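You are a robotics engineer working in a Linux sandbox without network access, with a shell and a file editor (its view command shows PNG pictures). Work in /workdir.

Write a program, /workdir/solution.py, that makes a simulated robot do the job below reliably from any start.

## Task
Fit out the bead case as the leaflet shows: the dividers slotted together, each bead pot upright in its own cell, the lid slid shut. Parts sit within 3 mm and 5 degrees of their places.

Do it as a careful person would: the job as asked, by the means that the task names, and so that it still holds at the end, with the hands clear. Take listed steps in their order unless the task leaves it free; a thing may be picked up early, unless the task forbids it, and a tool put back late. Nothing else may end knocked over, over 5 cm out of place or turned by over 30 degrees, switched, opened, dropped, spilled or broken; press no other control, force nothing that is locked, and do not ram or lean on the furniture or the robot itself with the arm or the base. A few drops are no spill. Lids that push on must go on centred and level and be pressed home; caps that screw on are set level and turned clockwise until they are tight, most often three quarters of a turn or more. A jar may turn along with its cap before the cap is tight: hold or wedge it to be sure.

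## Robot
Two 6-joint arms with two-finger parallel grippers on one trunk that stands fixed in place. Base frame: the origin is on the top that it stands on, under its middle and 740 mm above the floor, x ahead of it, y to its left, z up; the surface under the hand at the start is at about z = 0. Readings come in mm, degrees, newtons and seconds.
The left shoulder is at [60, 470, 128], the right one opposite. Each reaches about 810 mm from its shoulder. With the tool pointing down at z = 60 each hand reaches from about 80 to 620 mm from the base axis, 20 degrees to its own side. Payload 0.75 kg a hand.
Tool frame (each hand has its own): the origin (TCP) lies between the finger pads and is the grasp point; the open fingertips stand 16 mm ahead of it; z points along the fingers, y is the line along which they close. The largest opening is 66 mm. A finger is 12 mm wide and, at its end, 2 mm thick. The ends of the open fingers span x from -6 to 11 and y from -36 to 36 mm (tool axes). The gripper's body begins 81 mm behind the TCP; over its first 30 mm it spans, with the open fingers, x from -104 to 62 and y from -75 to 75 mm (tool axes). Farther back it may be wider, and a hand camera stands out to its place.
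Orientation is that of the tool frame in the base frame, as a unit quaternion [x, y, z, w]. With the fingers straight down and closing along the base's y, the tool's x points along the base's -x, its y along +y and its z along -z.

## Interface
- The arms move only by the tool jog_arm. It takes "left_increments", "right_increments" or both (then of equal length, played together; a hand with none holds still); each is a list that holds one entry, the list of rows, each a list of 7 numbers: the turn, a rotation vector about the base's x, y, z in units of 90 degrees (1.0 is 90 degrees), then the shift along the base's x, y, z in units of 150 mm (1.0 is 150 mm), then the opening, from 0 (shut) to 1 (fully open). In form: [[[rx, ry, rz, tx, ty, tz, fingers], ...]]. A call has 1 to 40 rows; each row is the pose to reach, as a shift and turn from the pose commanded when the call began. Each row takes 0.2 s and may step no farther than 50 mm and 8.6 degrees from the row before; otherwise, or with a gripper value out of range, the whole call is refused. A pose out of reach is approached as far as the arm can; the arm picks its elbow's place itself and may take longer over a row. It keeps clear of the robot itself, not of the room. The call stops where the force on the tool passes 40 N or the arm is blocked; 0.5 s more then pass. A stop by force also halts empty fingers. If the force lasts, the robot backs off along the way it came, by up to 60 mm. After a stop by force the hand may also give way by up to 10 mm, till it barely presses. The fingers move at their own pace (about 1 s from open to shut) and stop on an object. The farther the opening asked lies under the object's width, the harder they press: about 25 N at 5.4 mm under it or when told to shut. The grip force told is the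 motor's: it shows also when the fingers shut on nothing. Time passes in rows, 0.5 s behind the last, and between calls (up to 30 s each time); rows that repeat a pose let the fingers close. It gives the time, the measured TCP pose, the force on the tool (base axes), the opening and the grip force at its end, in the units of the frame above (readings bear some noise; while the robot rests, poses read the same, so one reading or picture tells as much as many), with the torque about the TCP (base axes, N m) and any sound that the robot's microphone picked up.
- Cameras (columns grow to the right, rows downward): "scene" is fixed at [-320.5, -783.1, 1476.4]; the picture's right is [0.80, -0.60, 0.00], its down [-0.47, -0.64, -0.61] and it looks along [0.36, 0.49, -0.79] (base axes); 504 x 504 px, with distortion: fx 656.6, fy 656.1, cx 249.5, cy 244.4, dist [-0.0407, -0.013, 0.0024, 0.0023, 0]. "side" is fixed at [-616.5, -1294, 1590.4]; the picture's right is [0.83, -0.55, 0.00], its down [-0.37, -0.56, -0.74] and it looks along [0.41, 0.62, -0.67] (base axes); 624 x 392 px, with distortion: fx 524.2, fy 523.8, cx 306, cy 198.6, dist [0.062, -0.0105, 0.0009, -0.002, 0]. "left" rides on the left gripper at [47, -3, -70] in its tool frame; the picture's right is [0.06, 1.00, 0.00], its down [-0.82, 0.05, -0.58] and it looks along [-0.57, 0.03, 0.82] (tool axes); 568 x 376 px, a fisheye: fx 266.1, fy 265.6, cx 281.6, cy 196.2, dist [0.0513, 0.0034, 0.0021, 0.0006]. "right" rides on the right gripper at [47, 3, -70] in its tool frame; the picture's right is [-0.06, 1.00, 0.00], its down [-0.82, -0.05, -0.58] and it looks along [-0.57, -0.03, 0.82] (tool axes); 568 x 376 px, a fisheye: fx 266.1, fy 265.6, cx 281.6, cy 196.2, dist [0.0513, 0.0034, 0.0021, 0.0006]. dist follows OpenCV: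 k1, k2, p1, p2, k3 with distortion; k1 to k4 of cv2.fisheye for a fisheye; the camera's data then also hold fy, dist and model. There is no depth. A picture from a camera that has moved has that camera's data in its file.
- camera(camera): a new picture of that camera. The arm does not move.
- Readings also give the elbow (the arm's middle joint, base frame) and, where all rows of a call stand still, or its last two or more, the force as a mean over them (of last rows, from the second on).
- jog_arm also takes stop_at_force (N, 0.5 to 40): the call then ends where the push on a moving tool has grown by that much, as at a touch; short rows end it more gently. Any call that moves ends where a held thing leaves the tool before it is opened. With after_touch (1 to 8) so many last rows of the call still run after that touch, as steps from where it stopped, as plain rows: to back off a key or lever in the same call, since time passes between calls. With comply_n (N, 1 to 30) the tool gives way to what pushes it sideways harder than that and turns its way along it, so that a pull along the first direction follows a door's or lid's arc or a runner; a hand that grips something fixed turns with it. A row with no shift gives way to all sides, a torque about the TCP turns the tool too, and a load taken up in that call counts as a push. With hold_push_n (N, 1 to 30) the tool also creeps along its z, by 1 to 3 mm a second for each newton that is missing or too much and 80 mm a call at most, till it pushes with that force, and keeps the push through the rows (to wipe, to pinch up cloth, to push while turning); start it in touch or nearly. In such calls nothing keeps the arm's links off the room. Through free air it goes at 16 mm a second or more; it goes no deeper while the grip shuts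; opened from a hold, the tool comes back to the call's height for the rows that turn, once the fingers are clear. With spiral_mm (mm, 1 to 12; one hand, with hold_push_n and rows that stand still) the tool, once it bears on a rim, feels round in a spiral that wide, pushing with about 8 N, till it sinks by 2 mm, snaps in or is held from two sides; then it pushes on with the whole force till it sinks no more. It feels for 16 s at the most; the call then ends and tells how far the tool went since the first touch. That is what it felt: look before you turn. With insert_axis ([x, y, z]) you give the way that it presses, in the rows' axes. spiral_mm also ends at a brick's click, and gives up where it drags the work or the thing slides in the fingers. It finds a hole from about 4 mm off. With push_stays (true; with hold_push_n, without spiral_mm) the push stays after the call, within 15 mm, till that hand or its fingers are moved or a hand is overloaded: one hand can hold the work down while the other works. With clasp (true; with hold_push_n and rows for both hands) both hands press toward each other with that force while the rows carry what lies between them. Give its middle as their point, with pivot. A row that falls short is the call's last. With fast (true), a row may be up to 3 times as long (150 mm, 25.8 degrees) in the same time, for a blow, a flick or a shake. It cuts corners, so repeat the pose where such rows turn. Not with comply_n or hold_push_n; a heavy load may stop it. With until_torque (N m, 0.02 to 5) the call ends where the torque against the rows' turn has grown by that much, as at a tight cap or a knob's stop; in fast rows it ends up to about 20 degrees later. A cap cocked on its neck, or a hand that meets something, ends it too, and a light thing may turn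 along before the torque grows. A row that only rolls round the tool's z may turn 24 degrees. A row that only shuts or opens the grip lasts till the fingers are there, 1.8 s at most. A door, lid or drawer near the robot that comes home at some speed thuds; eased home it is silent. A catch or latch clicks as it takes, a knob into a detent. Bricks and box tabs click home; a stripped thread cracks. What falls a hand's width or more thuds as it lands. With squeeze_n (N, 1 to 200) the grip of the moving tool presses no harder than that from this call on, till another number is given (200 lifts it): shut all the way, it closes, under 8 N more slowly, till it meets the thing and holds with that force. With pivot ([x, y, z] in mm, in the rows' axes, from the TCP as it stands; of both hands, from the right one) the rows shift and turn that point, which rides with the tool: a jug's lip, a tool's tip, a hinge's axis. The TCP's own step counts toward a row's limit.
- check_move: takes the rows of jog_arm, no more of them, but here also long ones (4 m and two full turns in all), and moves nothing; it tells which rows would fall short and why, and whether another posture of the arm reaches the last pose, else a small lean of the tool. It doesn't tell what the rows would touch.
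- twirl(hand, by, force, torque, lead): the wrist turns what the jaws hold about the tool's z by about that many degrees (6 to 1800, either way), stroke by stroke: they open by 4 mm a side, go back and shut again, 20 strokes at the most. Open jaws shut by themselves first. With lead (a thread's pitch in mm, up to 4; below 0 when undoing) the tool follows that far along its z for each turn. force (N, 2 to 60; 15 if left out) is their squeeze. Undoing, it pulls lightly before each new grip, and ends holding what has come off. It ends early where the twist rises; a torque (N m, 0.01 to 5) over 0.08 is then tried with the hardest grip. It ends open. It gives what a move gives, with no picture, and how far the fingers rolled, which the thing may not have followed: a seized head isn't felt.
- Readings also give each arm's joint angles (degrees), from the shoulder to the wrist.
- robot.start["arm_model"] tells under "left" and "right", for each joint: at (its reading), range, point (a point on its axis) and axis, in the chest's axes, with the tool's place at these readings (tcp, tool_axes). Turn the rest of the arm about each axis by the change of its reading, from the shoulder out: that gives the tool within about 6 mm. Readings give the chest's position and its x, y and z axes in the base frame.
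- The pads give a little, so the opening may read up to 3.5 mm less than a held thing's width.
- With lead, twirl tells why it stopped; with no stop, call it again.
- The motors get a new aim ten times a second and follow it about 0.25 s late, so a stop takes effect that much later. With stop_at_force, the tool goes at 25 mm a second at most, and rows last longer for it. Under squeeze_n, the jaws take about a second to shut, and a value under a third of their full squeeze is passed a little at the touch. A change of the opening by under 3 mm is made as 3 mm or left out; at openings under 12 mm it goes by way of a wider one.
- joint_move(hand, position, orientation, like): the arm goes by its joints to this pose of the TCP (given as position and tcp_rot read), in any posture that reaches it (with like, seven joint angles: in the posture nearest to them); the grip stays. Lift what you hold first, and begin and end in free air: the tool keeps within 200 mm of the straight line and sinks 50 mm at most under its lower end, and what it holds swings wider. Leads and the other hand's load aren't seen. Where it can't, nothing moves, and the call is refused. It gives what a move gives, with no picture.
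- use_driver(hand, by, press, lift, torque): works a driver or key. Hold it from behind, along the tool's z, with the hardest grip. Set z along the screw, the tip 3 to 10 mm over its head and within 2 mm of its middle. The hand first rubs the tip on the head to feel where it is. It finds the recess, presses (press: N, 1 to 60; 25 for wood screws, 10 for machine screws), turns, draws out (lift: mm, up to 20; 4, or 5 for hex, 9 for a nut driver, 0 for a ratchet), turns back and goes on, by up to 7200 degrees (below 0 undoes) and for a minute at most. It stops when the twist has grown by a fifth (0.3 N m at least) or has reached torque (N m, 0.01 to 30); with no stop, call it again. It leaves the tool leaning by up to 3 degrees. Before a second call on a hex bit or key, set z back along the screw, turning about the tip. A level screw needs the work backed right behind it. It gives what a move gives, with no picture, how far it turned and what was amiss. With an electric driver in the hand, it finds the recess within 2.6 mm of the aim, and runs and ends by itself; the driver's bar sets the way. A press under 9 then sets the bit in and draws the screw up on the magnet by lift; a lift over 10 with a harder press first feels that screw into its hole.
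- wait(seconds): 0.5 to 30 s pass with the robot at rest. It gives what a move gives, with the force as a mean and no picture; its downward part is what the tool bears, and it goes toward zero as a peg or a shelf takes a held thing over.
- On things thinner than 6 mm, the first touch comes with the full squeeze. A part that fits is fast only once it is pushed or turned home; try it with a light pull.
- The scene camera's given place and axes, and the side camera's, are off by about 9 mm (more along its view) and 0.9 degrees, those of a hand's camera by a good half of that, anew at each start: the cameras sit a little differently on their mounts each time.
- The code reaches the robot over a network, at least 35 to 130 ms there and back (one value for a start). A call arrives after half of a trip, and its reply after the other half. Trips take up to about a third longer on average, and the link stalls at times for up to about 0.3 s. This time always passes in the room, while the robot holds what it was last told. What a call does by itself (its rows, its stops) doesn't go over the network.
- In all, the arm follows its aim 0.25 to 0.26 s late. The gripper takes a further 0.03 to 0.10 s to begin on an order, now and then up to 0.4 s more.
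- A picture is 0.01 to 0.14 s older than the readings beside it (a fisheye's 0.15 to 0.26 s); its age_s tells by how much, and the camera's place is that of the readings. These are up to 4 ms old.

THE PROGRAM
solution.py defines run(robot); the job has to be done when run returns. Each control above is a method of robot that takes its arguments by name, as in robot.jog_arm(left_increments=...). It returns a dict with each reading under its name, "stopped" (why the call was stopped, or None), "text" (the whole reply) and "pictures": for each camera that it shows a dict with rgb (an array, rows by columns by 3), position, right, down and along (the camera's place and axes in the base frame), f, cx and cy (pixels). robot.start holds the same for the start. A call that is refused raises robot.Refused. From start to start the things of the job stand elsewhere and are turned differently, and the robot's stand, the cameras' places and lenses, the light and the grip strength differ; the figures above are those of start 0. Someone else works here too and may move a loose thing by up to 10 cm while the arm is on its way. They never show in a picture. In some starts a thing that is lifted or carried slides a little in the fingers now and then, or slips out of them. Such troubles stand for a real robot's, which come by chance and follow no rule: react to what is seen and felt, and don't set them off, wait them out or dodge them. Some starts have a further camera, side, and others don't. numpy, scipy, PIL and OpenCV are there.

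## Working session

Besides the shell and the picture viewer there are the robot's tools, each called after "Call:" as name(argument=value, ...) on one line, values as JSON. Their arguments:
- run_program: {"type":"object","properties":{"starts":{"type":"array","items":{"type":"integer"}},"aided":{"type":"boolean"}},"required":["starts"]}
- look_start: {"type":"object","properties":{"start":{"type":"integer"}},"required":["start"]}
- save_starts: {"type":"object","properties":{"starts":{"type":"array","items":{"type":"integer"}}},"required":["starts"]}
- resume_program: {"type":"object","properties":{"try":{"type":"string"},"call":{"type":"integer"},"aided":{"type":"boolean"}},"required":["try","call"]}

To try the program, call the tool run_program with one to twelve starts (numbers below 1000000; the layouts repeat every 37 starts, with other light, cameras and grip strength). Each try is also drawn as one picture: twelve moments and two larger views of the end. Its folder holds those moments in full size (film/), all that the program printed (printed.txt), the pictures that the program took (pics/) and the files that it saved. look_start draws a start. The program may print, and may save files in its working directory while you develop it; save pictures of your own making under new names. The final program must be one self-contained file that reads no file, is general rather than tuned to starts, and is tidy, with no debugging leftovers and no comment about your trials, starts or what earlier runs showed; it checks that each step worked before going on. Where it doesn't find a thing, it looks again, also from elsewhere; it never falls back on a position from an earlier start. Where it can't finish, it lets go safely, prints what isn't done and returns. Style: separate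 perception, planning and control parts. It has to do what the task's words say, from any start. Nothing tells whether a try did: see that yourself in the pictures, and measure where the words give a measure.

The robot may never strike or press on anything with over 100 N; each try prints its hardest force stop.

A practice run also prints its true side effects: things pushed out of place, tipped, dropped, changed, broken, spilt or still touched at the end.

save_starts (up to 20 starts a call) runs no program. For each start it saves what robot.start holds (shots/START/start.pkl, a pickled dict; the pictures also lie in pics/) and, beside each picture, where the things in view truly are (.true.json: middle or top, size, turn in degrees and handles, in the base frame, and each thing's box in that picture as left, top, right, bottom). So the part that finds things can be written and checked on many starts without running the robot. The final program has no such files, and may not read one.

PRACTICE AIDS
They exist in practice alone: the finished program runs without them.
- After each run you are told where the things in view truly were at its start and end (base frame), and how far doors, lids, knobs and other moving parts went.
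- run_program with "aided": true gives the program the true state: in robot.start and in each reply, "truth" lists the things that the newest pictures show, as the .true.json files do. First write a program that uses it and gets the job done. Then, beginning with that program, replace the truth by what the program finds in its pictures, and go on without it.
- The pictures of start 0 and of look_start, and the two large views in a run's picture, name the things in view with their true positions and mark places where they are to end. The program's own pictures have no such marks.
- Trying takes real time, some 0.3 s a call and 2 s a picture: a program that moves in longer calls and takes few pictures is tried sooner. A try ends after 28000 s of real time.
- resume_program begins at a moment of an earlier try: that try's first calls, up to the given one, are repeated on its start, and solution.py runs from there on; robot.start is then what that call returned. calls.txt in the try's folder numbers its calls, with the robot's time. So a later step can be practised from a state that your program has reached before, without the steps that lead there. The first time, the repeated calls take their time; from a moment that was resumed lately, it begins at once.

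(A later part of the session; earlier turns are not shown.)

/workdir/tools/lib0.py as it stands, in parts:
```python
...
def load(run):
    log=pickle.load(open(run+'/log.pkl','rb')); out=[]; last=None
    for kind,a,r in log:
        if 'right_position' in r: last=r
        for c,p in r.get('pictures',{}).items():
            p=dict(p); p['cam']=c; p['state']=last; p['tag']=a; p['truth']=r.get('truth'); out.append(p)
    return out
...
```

```bash
cd /workdir && ls runs/012_start2 runs/012_start2/pics && cat shots/0/pics/000_right.true.json | head -120 && ls shots/0/pics
```

```text
runs/012_start2:
calls.txt
film
film.png
log.pkl
pics
printed.txt
solution.py

runs/012_start2/pics:
000_left.json
000_left.png
000_right.json
000_right.png
000_scene.json
000_scene.png
000_side.json
000_side.png
010_right.json
010_right.png
013_right.json
013_right.png
017_right.json
017_right.png
020_right.json
020_right.png
023_right.json
023_right.png
025_right.json
025_right.png
028_right.json
028_right.png
031_right.json
031_right.png
035_right.json
035_right.png
038_right.json
038_right.png
040_right.json
040_right.png
043_right.json
043_right.png
048_left.json
048_left.png
052_left.json
052_left.png
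055_left.json
055_left.png
057_left.json
057_left.png
061_left.json
061_left.png
063_left.json
063_left.png
066_left.json
066_left.png
068_left.json
068_left.png
071_left.json
071_left.png
073_left.json
073_left.png
075_left.json
075_left.png
078_left.json
078_left.png
080_left.json
080_left.png
084_left.json
084_left.png
090_left.json
090_left.png
095_left.json
095_left.png
099_left.json
099_left.png
{"time_s": 0.0, "things": [{"name": "long divider", "centre": [367.0, -155.0, 26.0], "size": [175.0, 4.0, 28.0], "yaw": -90.0, "tilt": 0, "foot_top_z": [12.0, 40.0], "box": [95, 148, 227, 168]}, {"name": "long divider", "centre": [399.0, -155.0, 26.0], "size": [175.0, 4.0, 28.0], "yaw": -90.0, "tilt": 0, "foot_top_z": [12.0, 40.0], "box": [191, 171, 229, 186]}, {"name": "short divider", "centre": [431.0, -155.0, 26.0], "size": [151.0, 4.0, 28.0], "yaw": -90.0, "tilt": 0, "foot_top_z": [12.0, 40.0], "box": [142, 193, 223, 208]}, {"name": "short divider", "centre": [463.0, -155.0, 26.0], "size": [151.0, 4.0, 28.0], "yaw": -90.0, "tilt": 0, "foot_top_z": [12.0, 40.0], "box": [124, 211, 226, 229]}, {"name": "red bead pot", "centre": [340.0, 243.0, 32.0], "size": [36.0, 36.0, 40.0], "yaw": 46.0, "tilt": 0, "foot_top_z": [12.0, 52.0], "box": [446, 120, 484, 157]}, {"name": "orange bead pot", "centre": [134.0, 223.0, 20.0], "size": [36.0, 36.0, 40.0], "yaw": 119.0, "tilt": 0, "foot_top_z": [0.0, 40.0], "box": [439, -57, 507, 4]}, {"name": "yellow bead pot", "centre": [400.0, 345.0, 32.0], "size": [36.0, 36.0, 40.0], "yaw": -151.0, "tilt": 0, "foot_top_z": [12.0, 52.0]}, {"name": "green bead pot", "centre": [244.0, 398.0, 32.0], "size": [36.0, 36.0, 40.0], "yaw": 39.0, "tilt": 0, "foot_top_z": [12.0, 52.0], "box": [532, 64, 573, 105]}, {"name": "teal bead pot", "centre": [305.0, 509.0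, 18.0], "size": [36.0, 36.0, 40.0], "yaw": -174.0, "tilt": 90, "foot_top_z": [-3.0, 39.0], "box": [554, 111, 585, 141]}, {"name": "blue bead pot", "centre": [181.0, 63.0, 32.0], "size": [36.0, 36.0, 40.0], "yaw": -137.0, "tilt": 0, "foot_top_z": [12.0, 52.0], "box": [321, -38, 372, 8]}, {"name": "purple bead pot", "centre": [443.0, 88.0, 32.0], "size": [36.0, 36.0, 40.0], "yaw": 161.0, "tilt": 0, "foot_top_z": [12.0, 52.0], "box": [333, 189, 364, 225]}, {"name": "pink bead pot", "centre": [436.0, 509.0, 18.0], "size": [36.0, 36.0, 40.0], "yaw": -6.0, "tilt": 90, "foot_top_z": [-3.0, 39.0]}, {"name": "white bead pot", "centre": [307.0, 377.0, 32.0], "size": [36.0, 36.0, 40.0], "yaw": 73.0, "tilt": 0, "foot_top_z": [12.0, 52.0], "box": [514, 105, 551, 141]}, {"name": "sliding lid", "centre": [257.0, -155.0, 31.0], "size": [184.0, 159.0, 22.0], "yaw": -90.0, "tilt": 0, "foot_top_z": [20.0, 42.0], "box": [42, -17, 236, 147]}, {"name": "wooden bead case", "centre": [305.0, 90.0, 41.0], "size": [192.0, 168.0, 58.0], "yaw": -90.0, "tilt": 0, "foot_top_z": [12.0, 70.0], "box": [273, 18, 484, 189]}, {"name": "green project board", "centre": [325.0, 60.0, 11.0], "size": [800.0, 320.0, 22.0], "yaw": -90.0, "tilt": 0, "foot_top_z": [0.0, 22.0], "box": [-5, 27, 595, 217]}]}000_left.json
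000_left.png
000_left.true.json
000_right.json
000_right.png
000_right.true.json
000_scene.json
000_scene.png
000_scene.true.json
000_side.json
000_side.png
000_side.true.json
```

View /workdir/start0/pics/000_scene.png

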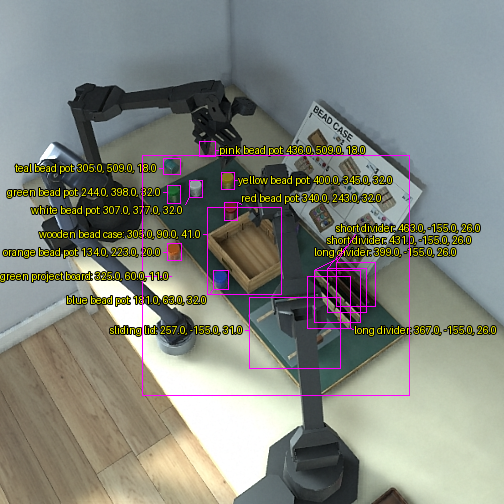

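View /workdir/start0/pics/000_right.png

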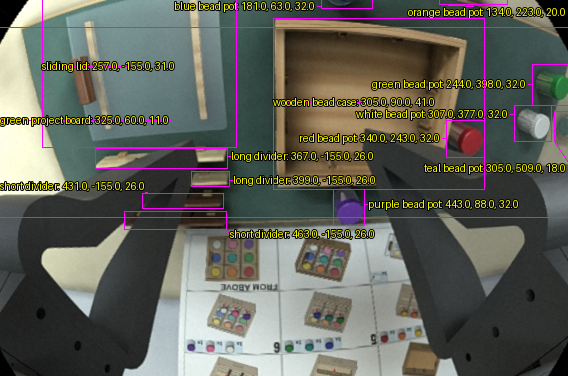

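```bash
cd /workdir && python3 tools/sheet.py view/a.png 3 1 runs/012_start2/pics/0{10,13,17,20,23,25,28,31,35,38,40,43}_right.png && python3 tools/sheet.py view/b.png 3 1 runs/012_start2/pics/0{48,52,71,73,75,78,80,84,90,95,99}_left.png; cat tools/crop.py tools/sheet.py
```

```text
import sys,cv2,numpy as np
# crop.py out scale  file x0 y0 x1 y1 [file ...]
out=sys.argv[1]; sc=float(sys.argv[2]); a=sys.argv[3:]
ims=[]
while a:
    f=a[0]; x0,y0,x1,y1=map(int,a[1:5]); a=a[5:]
    im=cv2.imread(f)[y0:y1,x0:x1].astype(np.float32)/255
    im=(np.clip(im/np.percentile(im,99.5),0,1)**0.7*255).astype(np.uint8)
    im=cv2.resize(im,None,fx=sc,fy=sc,interpolation=cv2.INTER_CUBIC)
    st=20 if sc<7 else 10
    for x in range((x0+st-1)//st*st,x1,st):
        X=int((x-x0+.5)*sc); cv2.line(im,(X,0),(X,6),(0,255,255),1); cv2.putText(im,str(x),(X-12,17),0,0.38,(0,255,255),1)
    for y in range((y0+st-1)//st*st,y1,st):
        Y=int((y-y0+.5)*sc); cv2.line(im,(0,Y),(6,Y),(0,255,255),1); cv2.putText(im,str(y),(8,Y+4),0,0.38,(0,255,255),1)
    ims.append(im)
W=1700; rows=[[]]; w=0
for im in ims:
    if w+im.shape[1]>W and rows[-1]: rows.append([]); w=0
    rows[-1].append(im); w+=im.shape[1]+4
H=sum(max(i.shape[0] for i in r)+4 for r in rows); W=max(sum(i.shape[1]+4 for i in r) for r in rows)
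M=np.zeros((H,W,3),np.uint8); y=0
for r in rows:
    x=0
    for i in r: M[y:y+i.shape[0],x:x+i.shape[1]]=i; x+=i.shape[1]+4
    y+=max(i.shape[0] for i in r)+4
cv2.imwrite(out,M)
import sys,cv2,numpy as np,os
out=sys.argv[1]; cols=int(sys.argv[2]); sc=float(sys.argv[3]); fs=sys.argv[4:]
ims=[]
for f in fs:
    im=cv2.imread(f); im=cv2.resize(im,None,fx=sc,fy=sc,interpolation=cv2.INTER_CUBIC if sc>1 else cv2.INTER_AREA)
    cv2.putText(im,os.path.basename(f)[:-4],(5,18),0,0.55,(0,255,255),1); ims.append(im)
h=max(i.shape[0] for i in ims);w=max(i.shape[1] for i in ims)
rows=(len(ims)+cols-1)//cols
M=np.zeros((rows*h,cols*w,3),np.uint8)
for k,i in enumerate(ims): M[(k//cols)*h:(k//cols)*h+i.shape[0],(k%cols)*w:(k%cols)*w+i.shape[1]]=i
cv2.imwrite(out,M)
```

View /workdir/view/a.png

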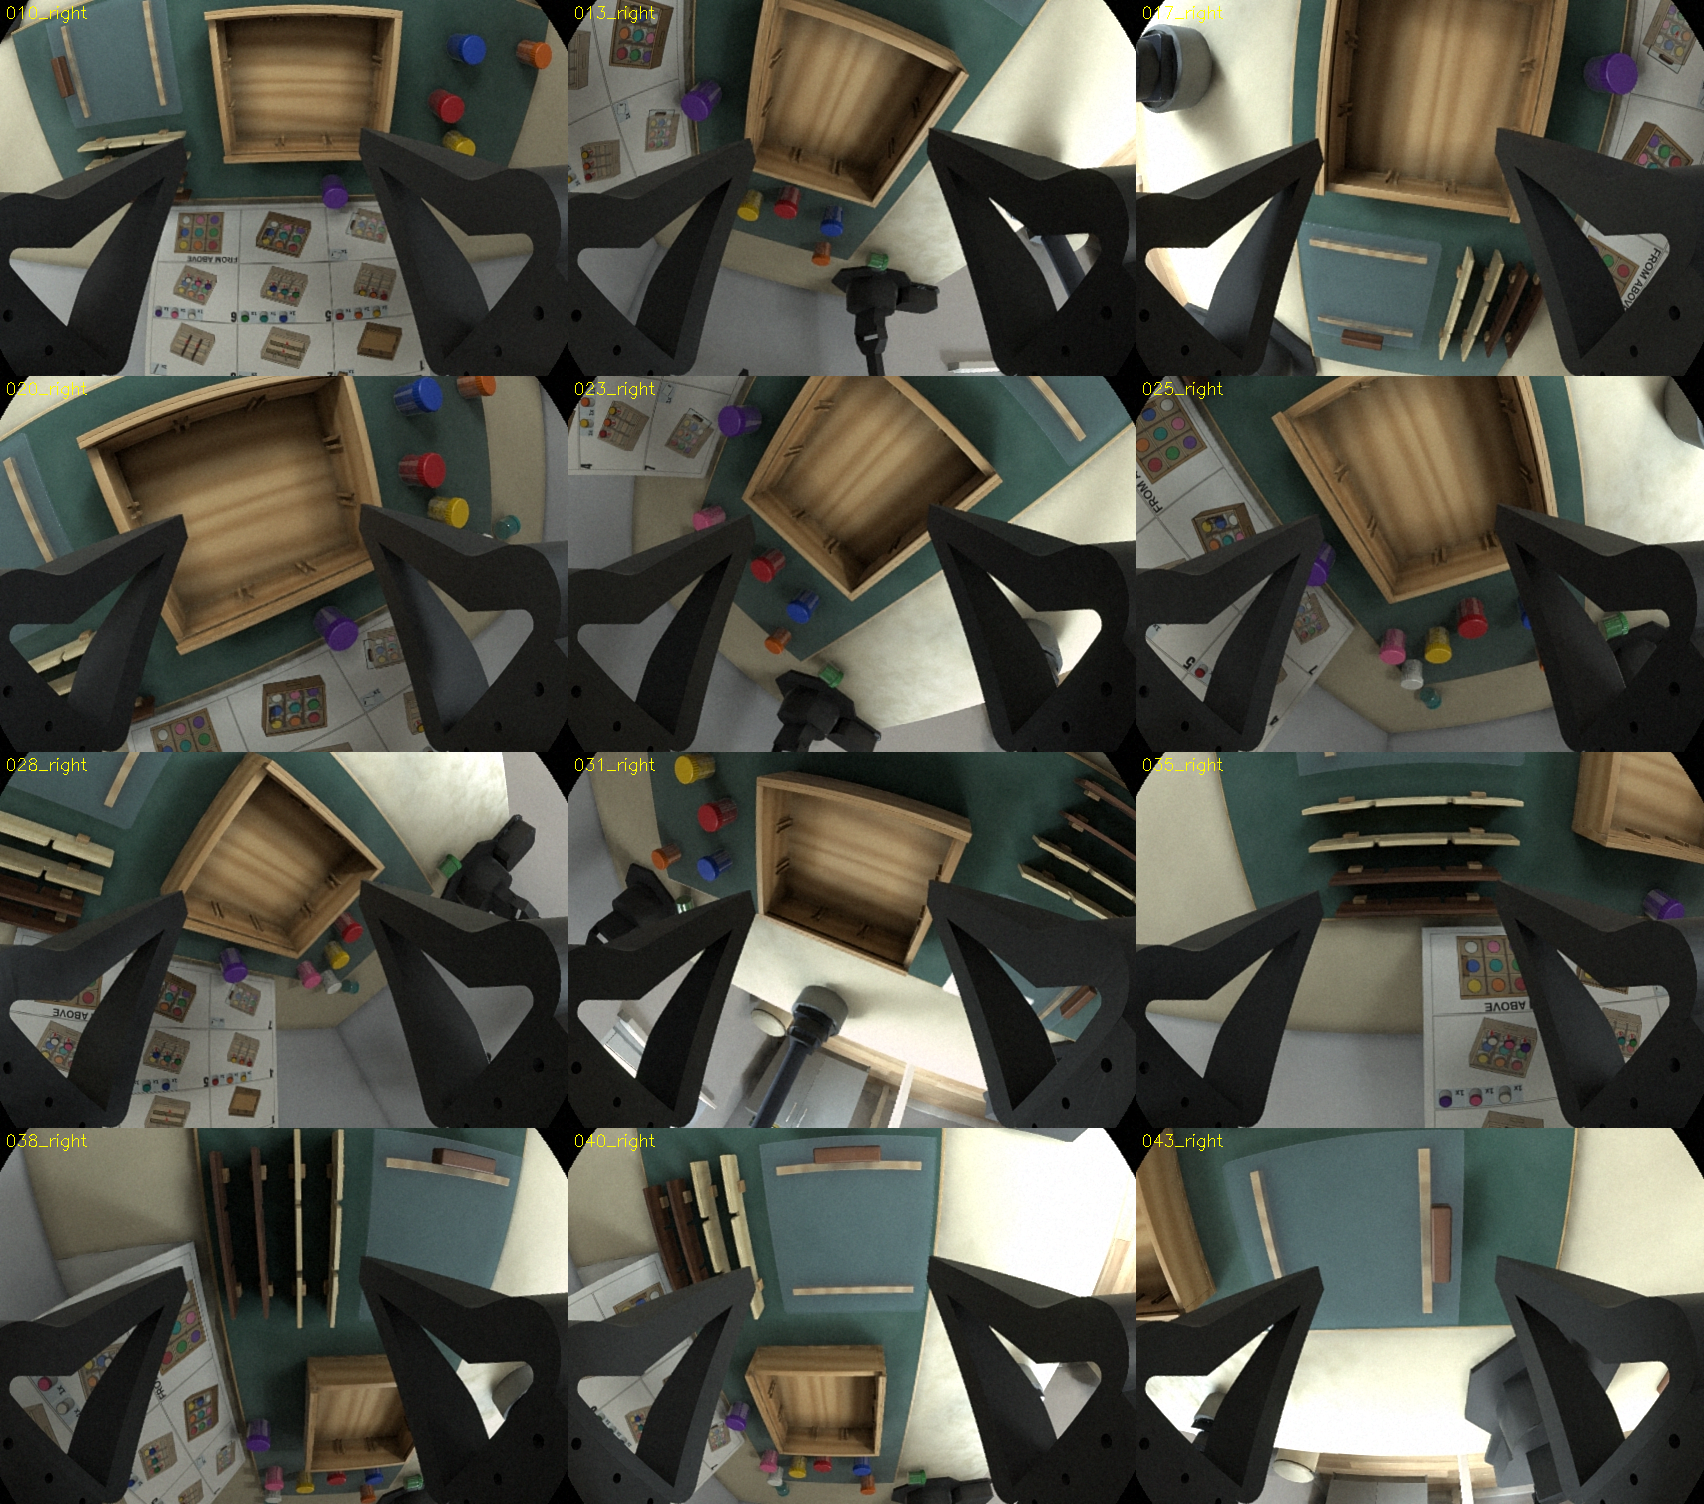

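View /workdir/view/b.png

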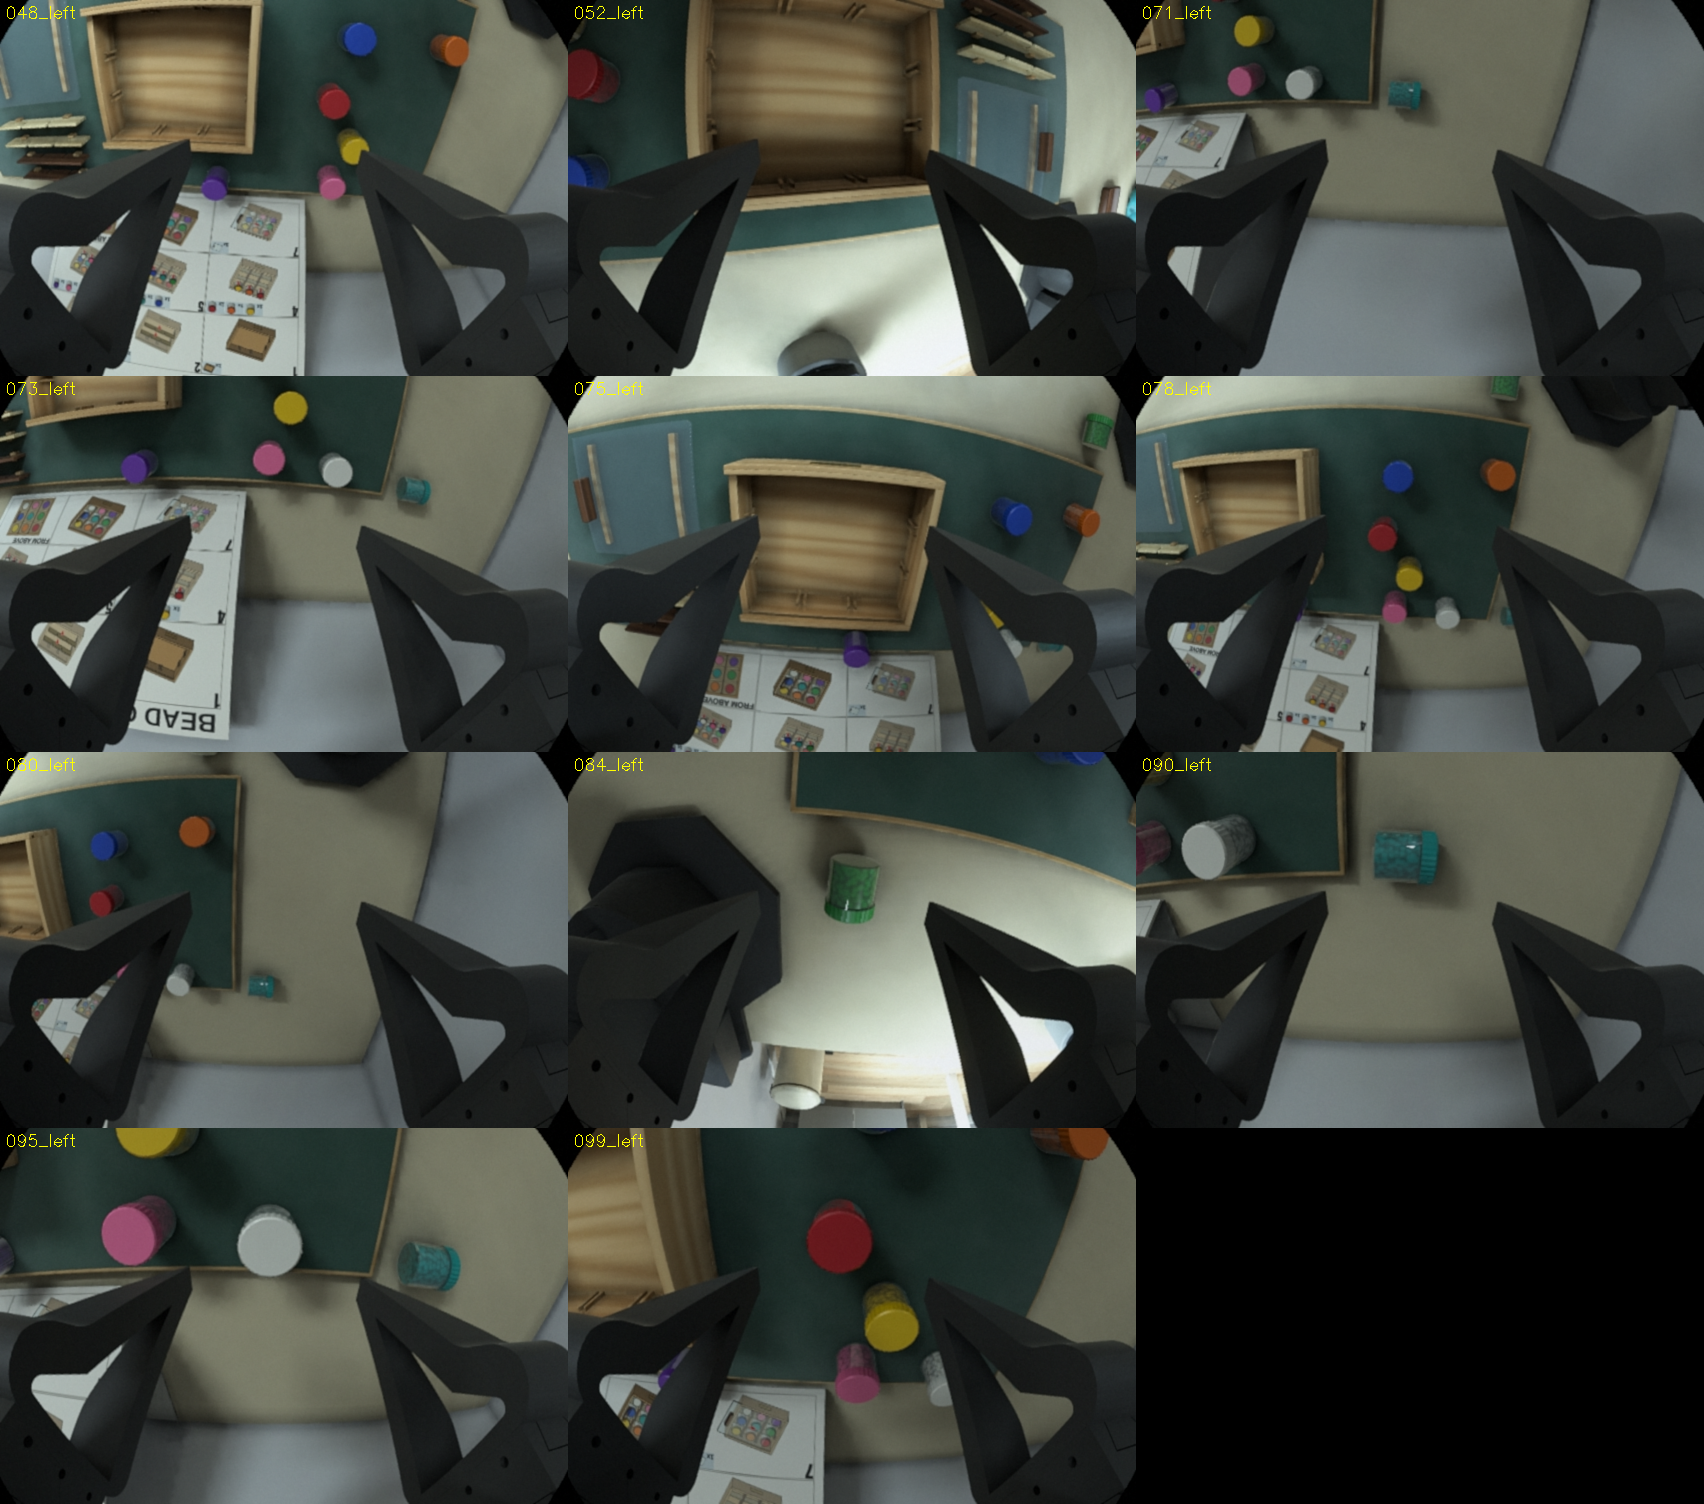

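```bash
cd /workdir && python3 - <<'E'
import pickle,glob,json,numpy as np
log=pickle.load(open('runs/012_start2/log.pkl','rb'))
for n,a,r in log[:12]: print(n,{k:(v if not isinstance(v,list) else '...') for k,v in (a or {}).items()},[k for k in r if 'left' not in k and 'right' not in k])
print(log[0][2]['truth'][0]); print([ (t['name'],t['centre'],t.get('yaw'),t.get('tilt')) for t in log[0][2]['truth']])
print({k:v for k,v in log[0][2]['pictures']['left'].items() if k!='rgb'})
E
ls runs/004_start8/pics runs/005_start8/pics | grep png | tr '\n' ' '
```

```text
start {} ['stopped', 'text', 'time', 'chest position', 'chest axes', 'truth', 'pictures', 'arm_model']
joint_move {'hand': 'left', 'position': '...', 'orientation': '...', 'like': '...'} ['stopped', 'text', 'time', 'chest position', 'chest axes', 'truth', 'pictures']
jog_arm {'left_increments': '...'} ['stopped', 'text', 'time', 'chest position', 'chest axes', 'truth', 'pictures']
jog_arm {'left_increments': '...'} ['stopped', 'text', 'time', 'chest position', 'chest axes', 'truth', 'pictures']
joint_move {'hand': 'right', 'position': '...', 'orientation': '...', 'like': '...'} ['stopped', 'text', 'time', 'chest position', 'chest axes', 'truth', 'pictures']
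jog_arm {'right_increments': '...'} ['stopped', 'text', 'time', 'chest position', 'chest axes', 'truth', 'pictures']
jog_arm {'right_increments': '...'} ['stopped', 'text', 'time', 'chest position', 'chest axes', 'truth', 'pictures']
jog_arm {'right_increments': '...'} ['stopped', 'text', 'time', 'chest position', 'chest axes', 'truth', 'pictures']
camera {'camera': 'right', 'tag': 'over'} ['stopped', 'text', 'taken', 'truth', 'pictures']
jog_arm {'right_increments': '...'} ['stopped', 'text', 'time', 'chest position', 'chest axes', 'truth', 'pictures']
camera {'camera': 'right', 'tag': 'cal'} ['stopped', 'text', 'taken', 'truth', 'pictures']
jog_arm {'right_increments': '...'} ['stopped', 'text', 'time', 'chest position', 'chest axes', 'truth', 'pictures']
{'name': 'long divider', 'centre': [367.0, -255.0, 26.0], 'size': [175.0, 4.0, 28.0], 'yaw': -90.0, 'tilt': 0, 'foot_top_z': [12.0, 40.0]}
[('long divider', [367.0, -255.0, 26.0], -90.0, 0), ('long divider', [399.0, -255.0, 26.0], -90.0, 0), ('short divider', [431.0, -255.0, 26.0], -90.0, 0), ('short divider', [463.0, -255.0, 26.0], -90.0, 0), ('red bead pot', [327.0, 177.0, 32.0], 144.0, 0), ('orange bead pot', [236.0, 314.0, 32.0], -84.0, 0), ('yellow bead pot', [385.0, 215.0, 32.0], -90.0, 0), ('green bead pot', [118.0, 313.0, 18.0], 89.0, 90), ('teal bead pot', [467.0, 401.0, 18.0], -2.0, 90), ('blue bead pot', [250.0, 192.0, 32.0], -95.0, 0), ('purple bead pot', [459.0, 34.0, 32.0], 77.0, 0), ('pink bead pot', [445.0, 197.0, 32.0], 25.0, 0), ('white bead pot', [452.0, 278.0, 32.0], -4.0, 0), ('sliding lid', [257.0, -255.0, 31.0], -90.0, 0), ('wooden bead case', [305.0, -10.0, 41.0], -90.0, 0), ('green project board', [325.0, -40.0, 11.0], -90.0, 0)]
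{'position': array([281.8, 128.5, 305.6]), 'right': array([-0.0551,  0.9983,  0.0163]), 'down': array([0.8249, 0.0363, 0.564 ]), 'along': array([ 0.5626,  0.0446, -0.8256]), 'f': 266.1, 'cx': 281.6, 'cy': 196.2, 'fy': 265.6, 'dist': array([0.0513, 0.0034, 0.0021, 0.0006]), 'model': 'fisheye', 'age_s': 0.171}
000_left.png 000_right.png 000_scene.png 000_side.png 003_right.png 006_right.png 008_right.png 011_right.png 013_right.png 016_right.png 019_right.png 022_right.png 024_right.png 027_right.png 030_right.png 032_right.png 035_right.png 037_right.png 040_right.png 041_scene.png 000_left.png 000_right.png 000_scene.png 000_side.png 005_left.png 008_left.png 010_left.png 013_left.png 014_scene.png 018_right.png 020_right.png 022_right.png 025_right.png 027_right.png 029_right.png 034_right.png 039_right.png 044_right.png 048_right.png 053_right.png 058_right.png 063_right.png 067_right.png 072_right.png 077_right.png 082_right.png 086_right.png 092_right.png 
```

```bash
cd /workdir && python3 tools/sheet.py view/a.png 3 1 runs/004_start8/pics/0{11,13,16,19,22,24,27,30,32,35,37,40}_right.png && python3 tools/sheet.py view/b.png 3 1 runs/005_start8/pics/0{18,20,22,25,27,29}_right.png
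```

```text
(no output)
```

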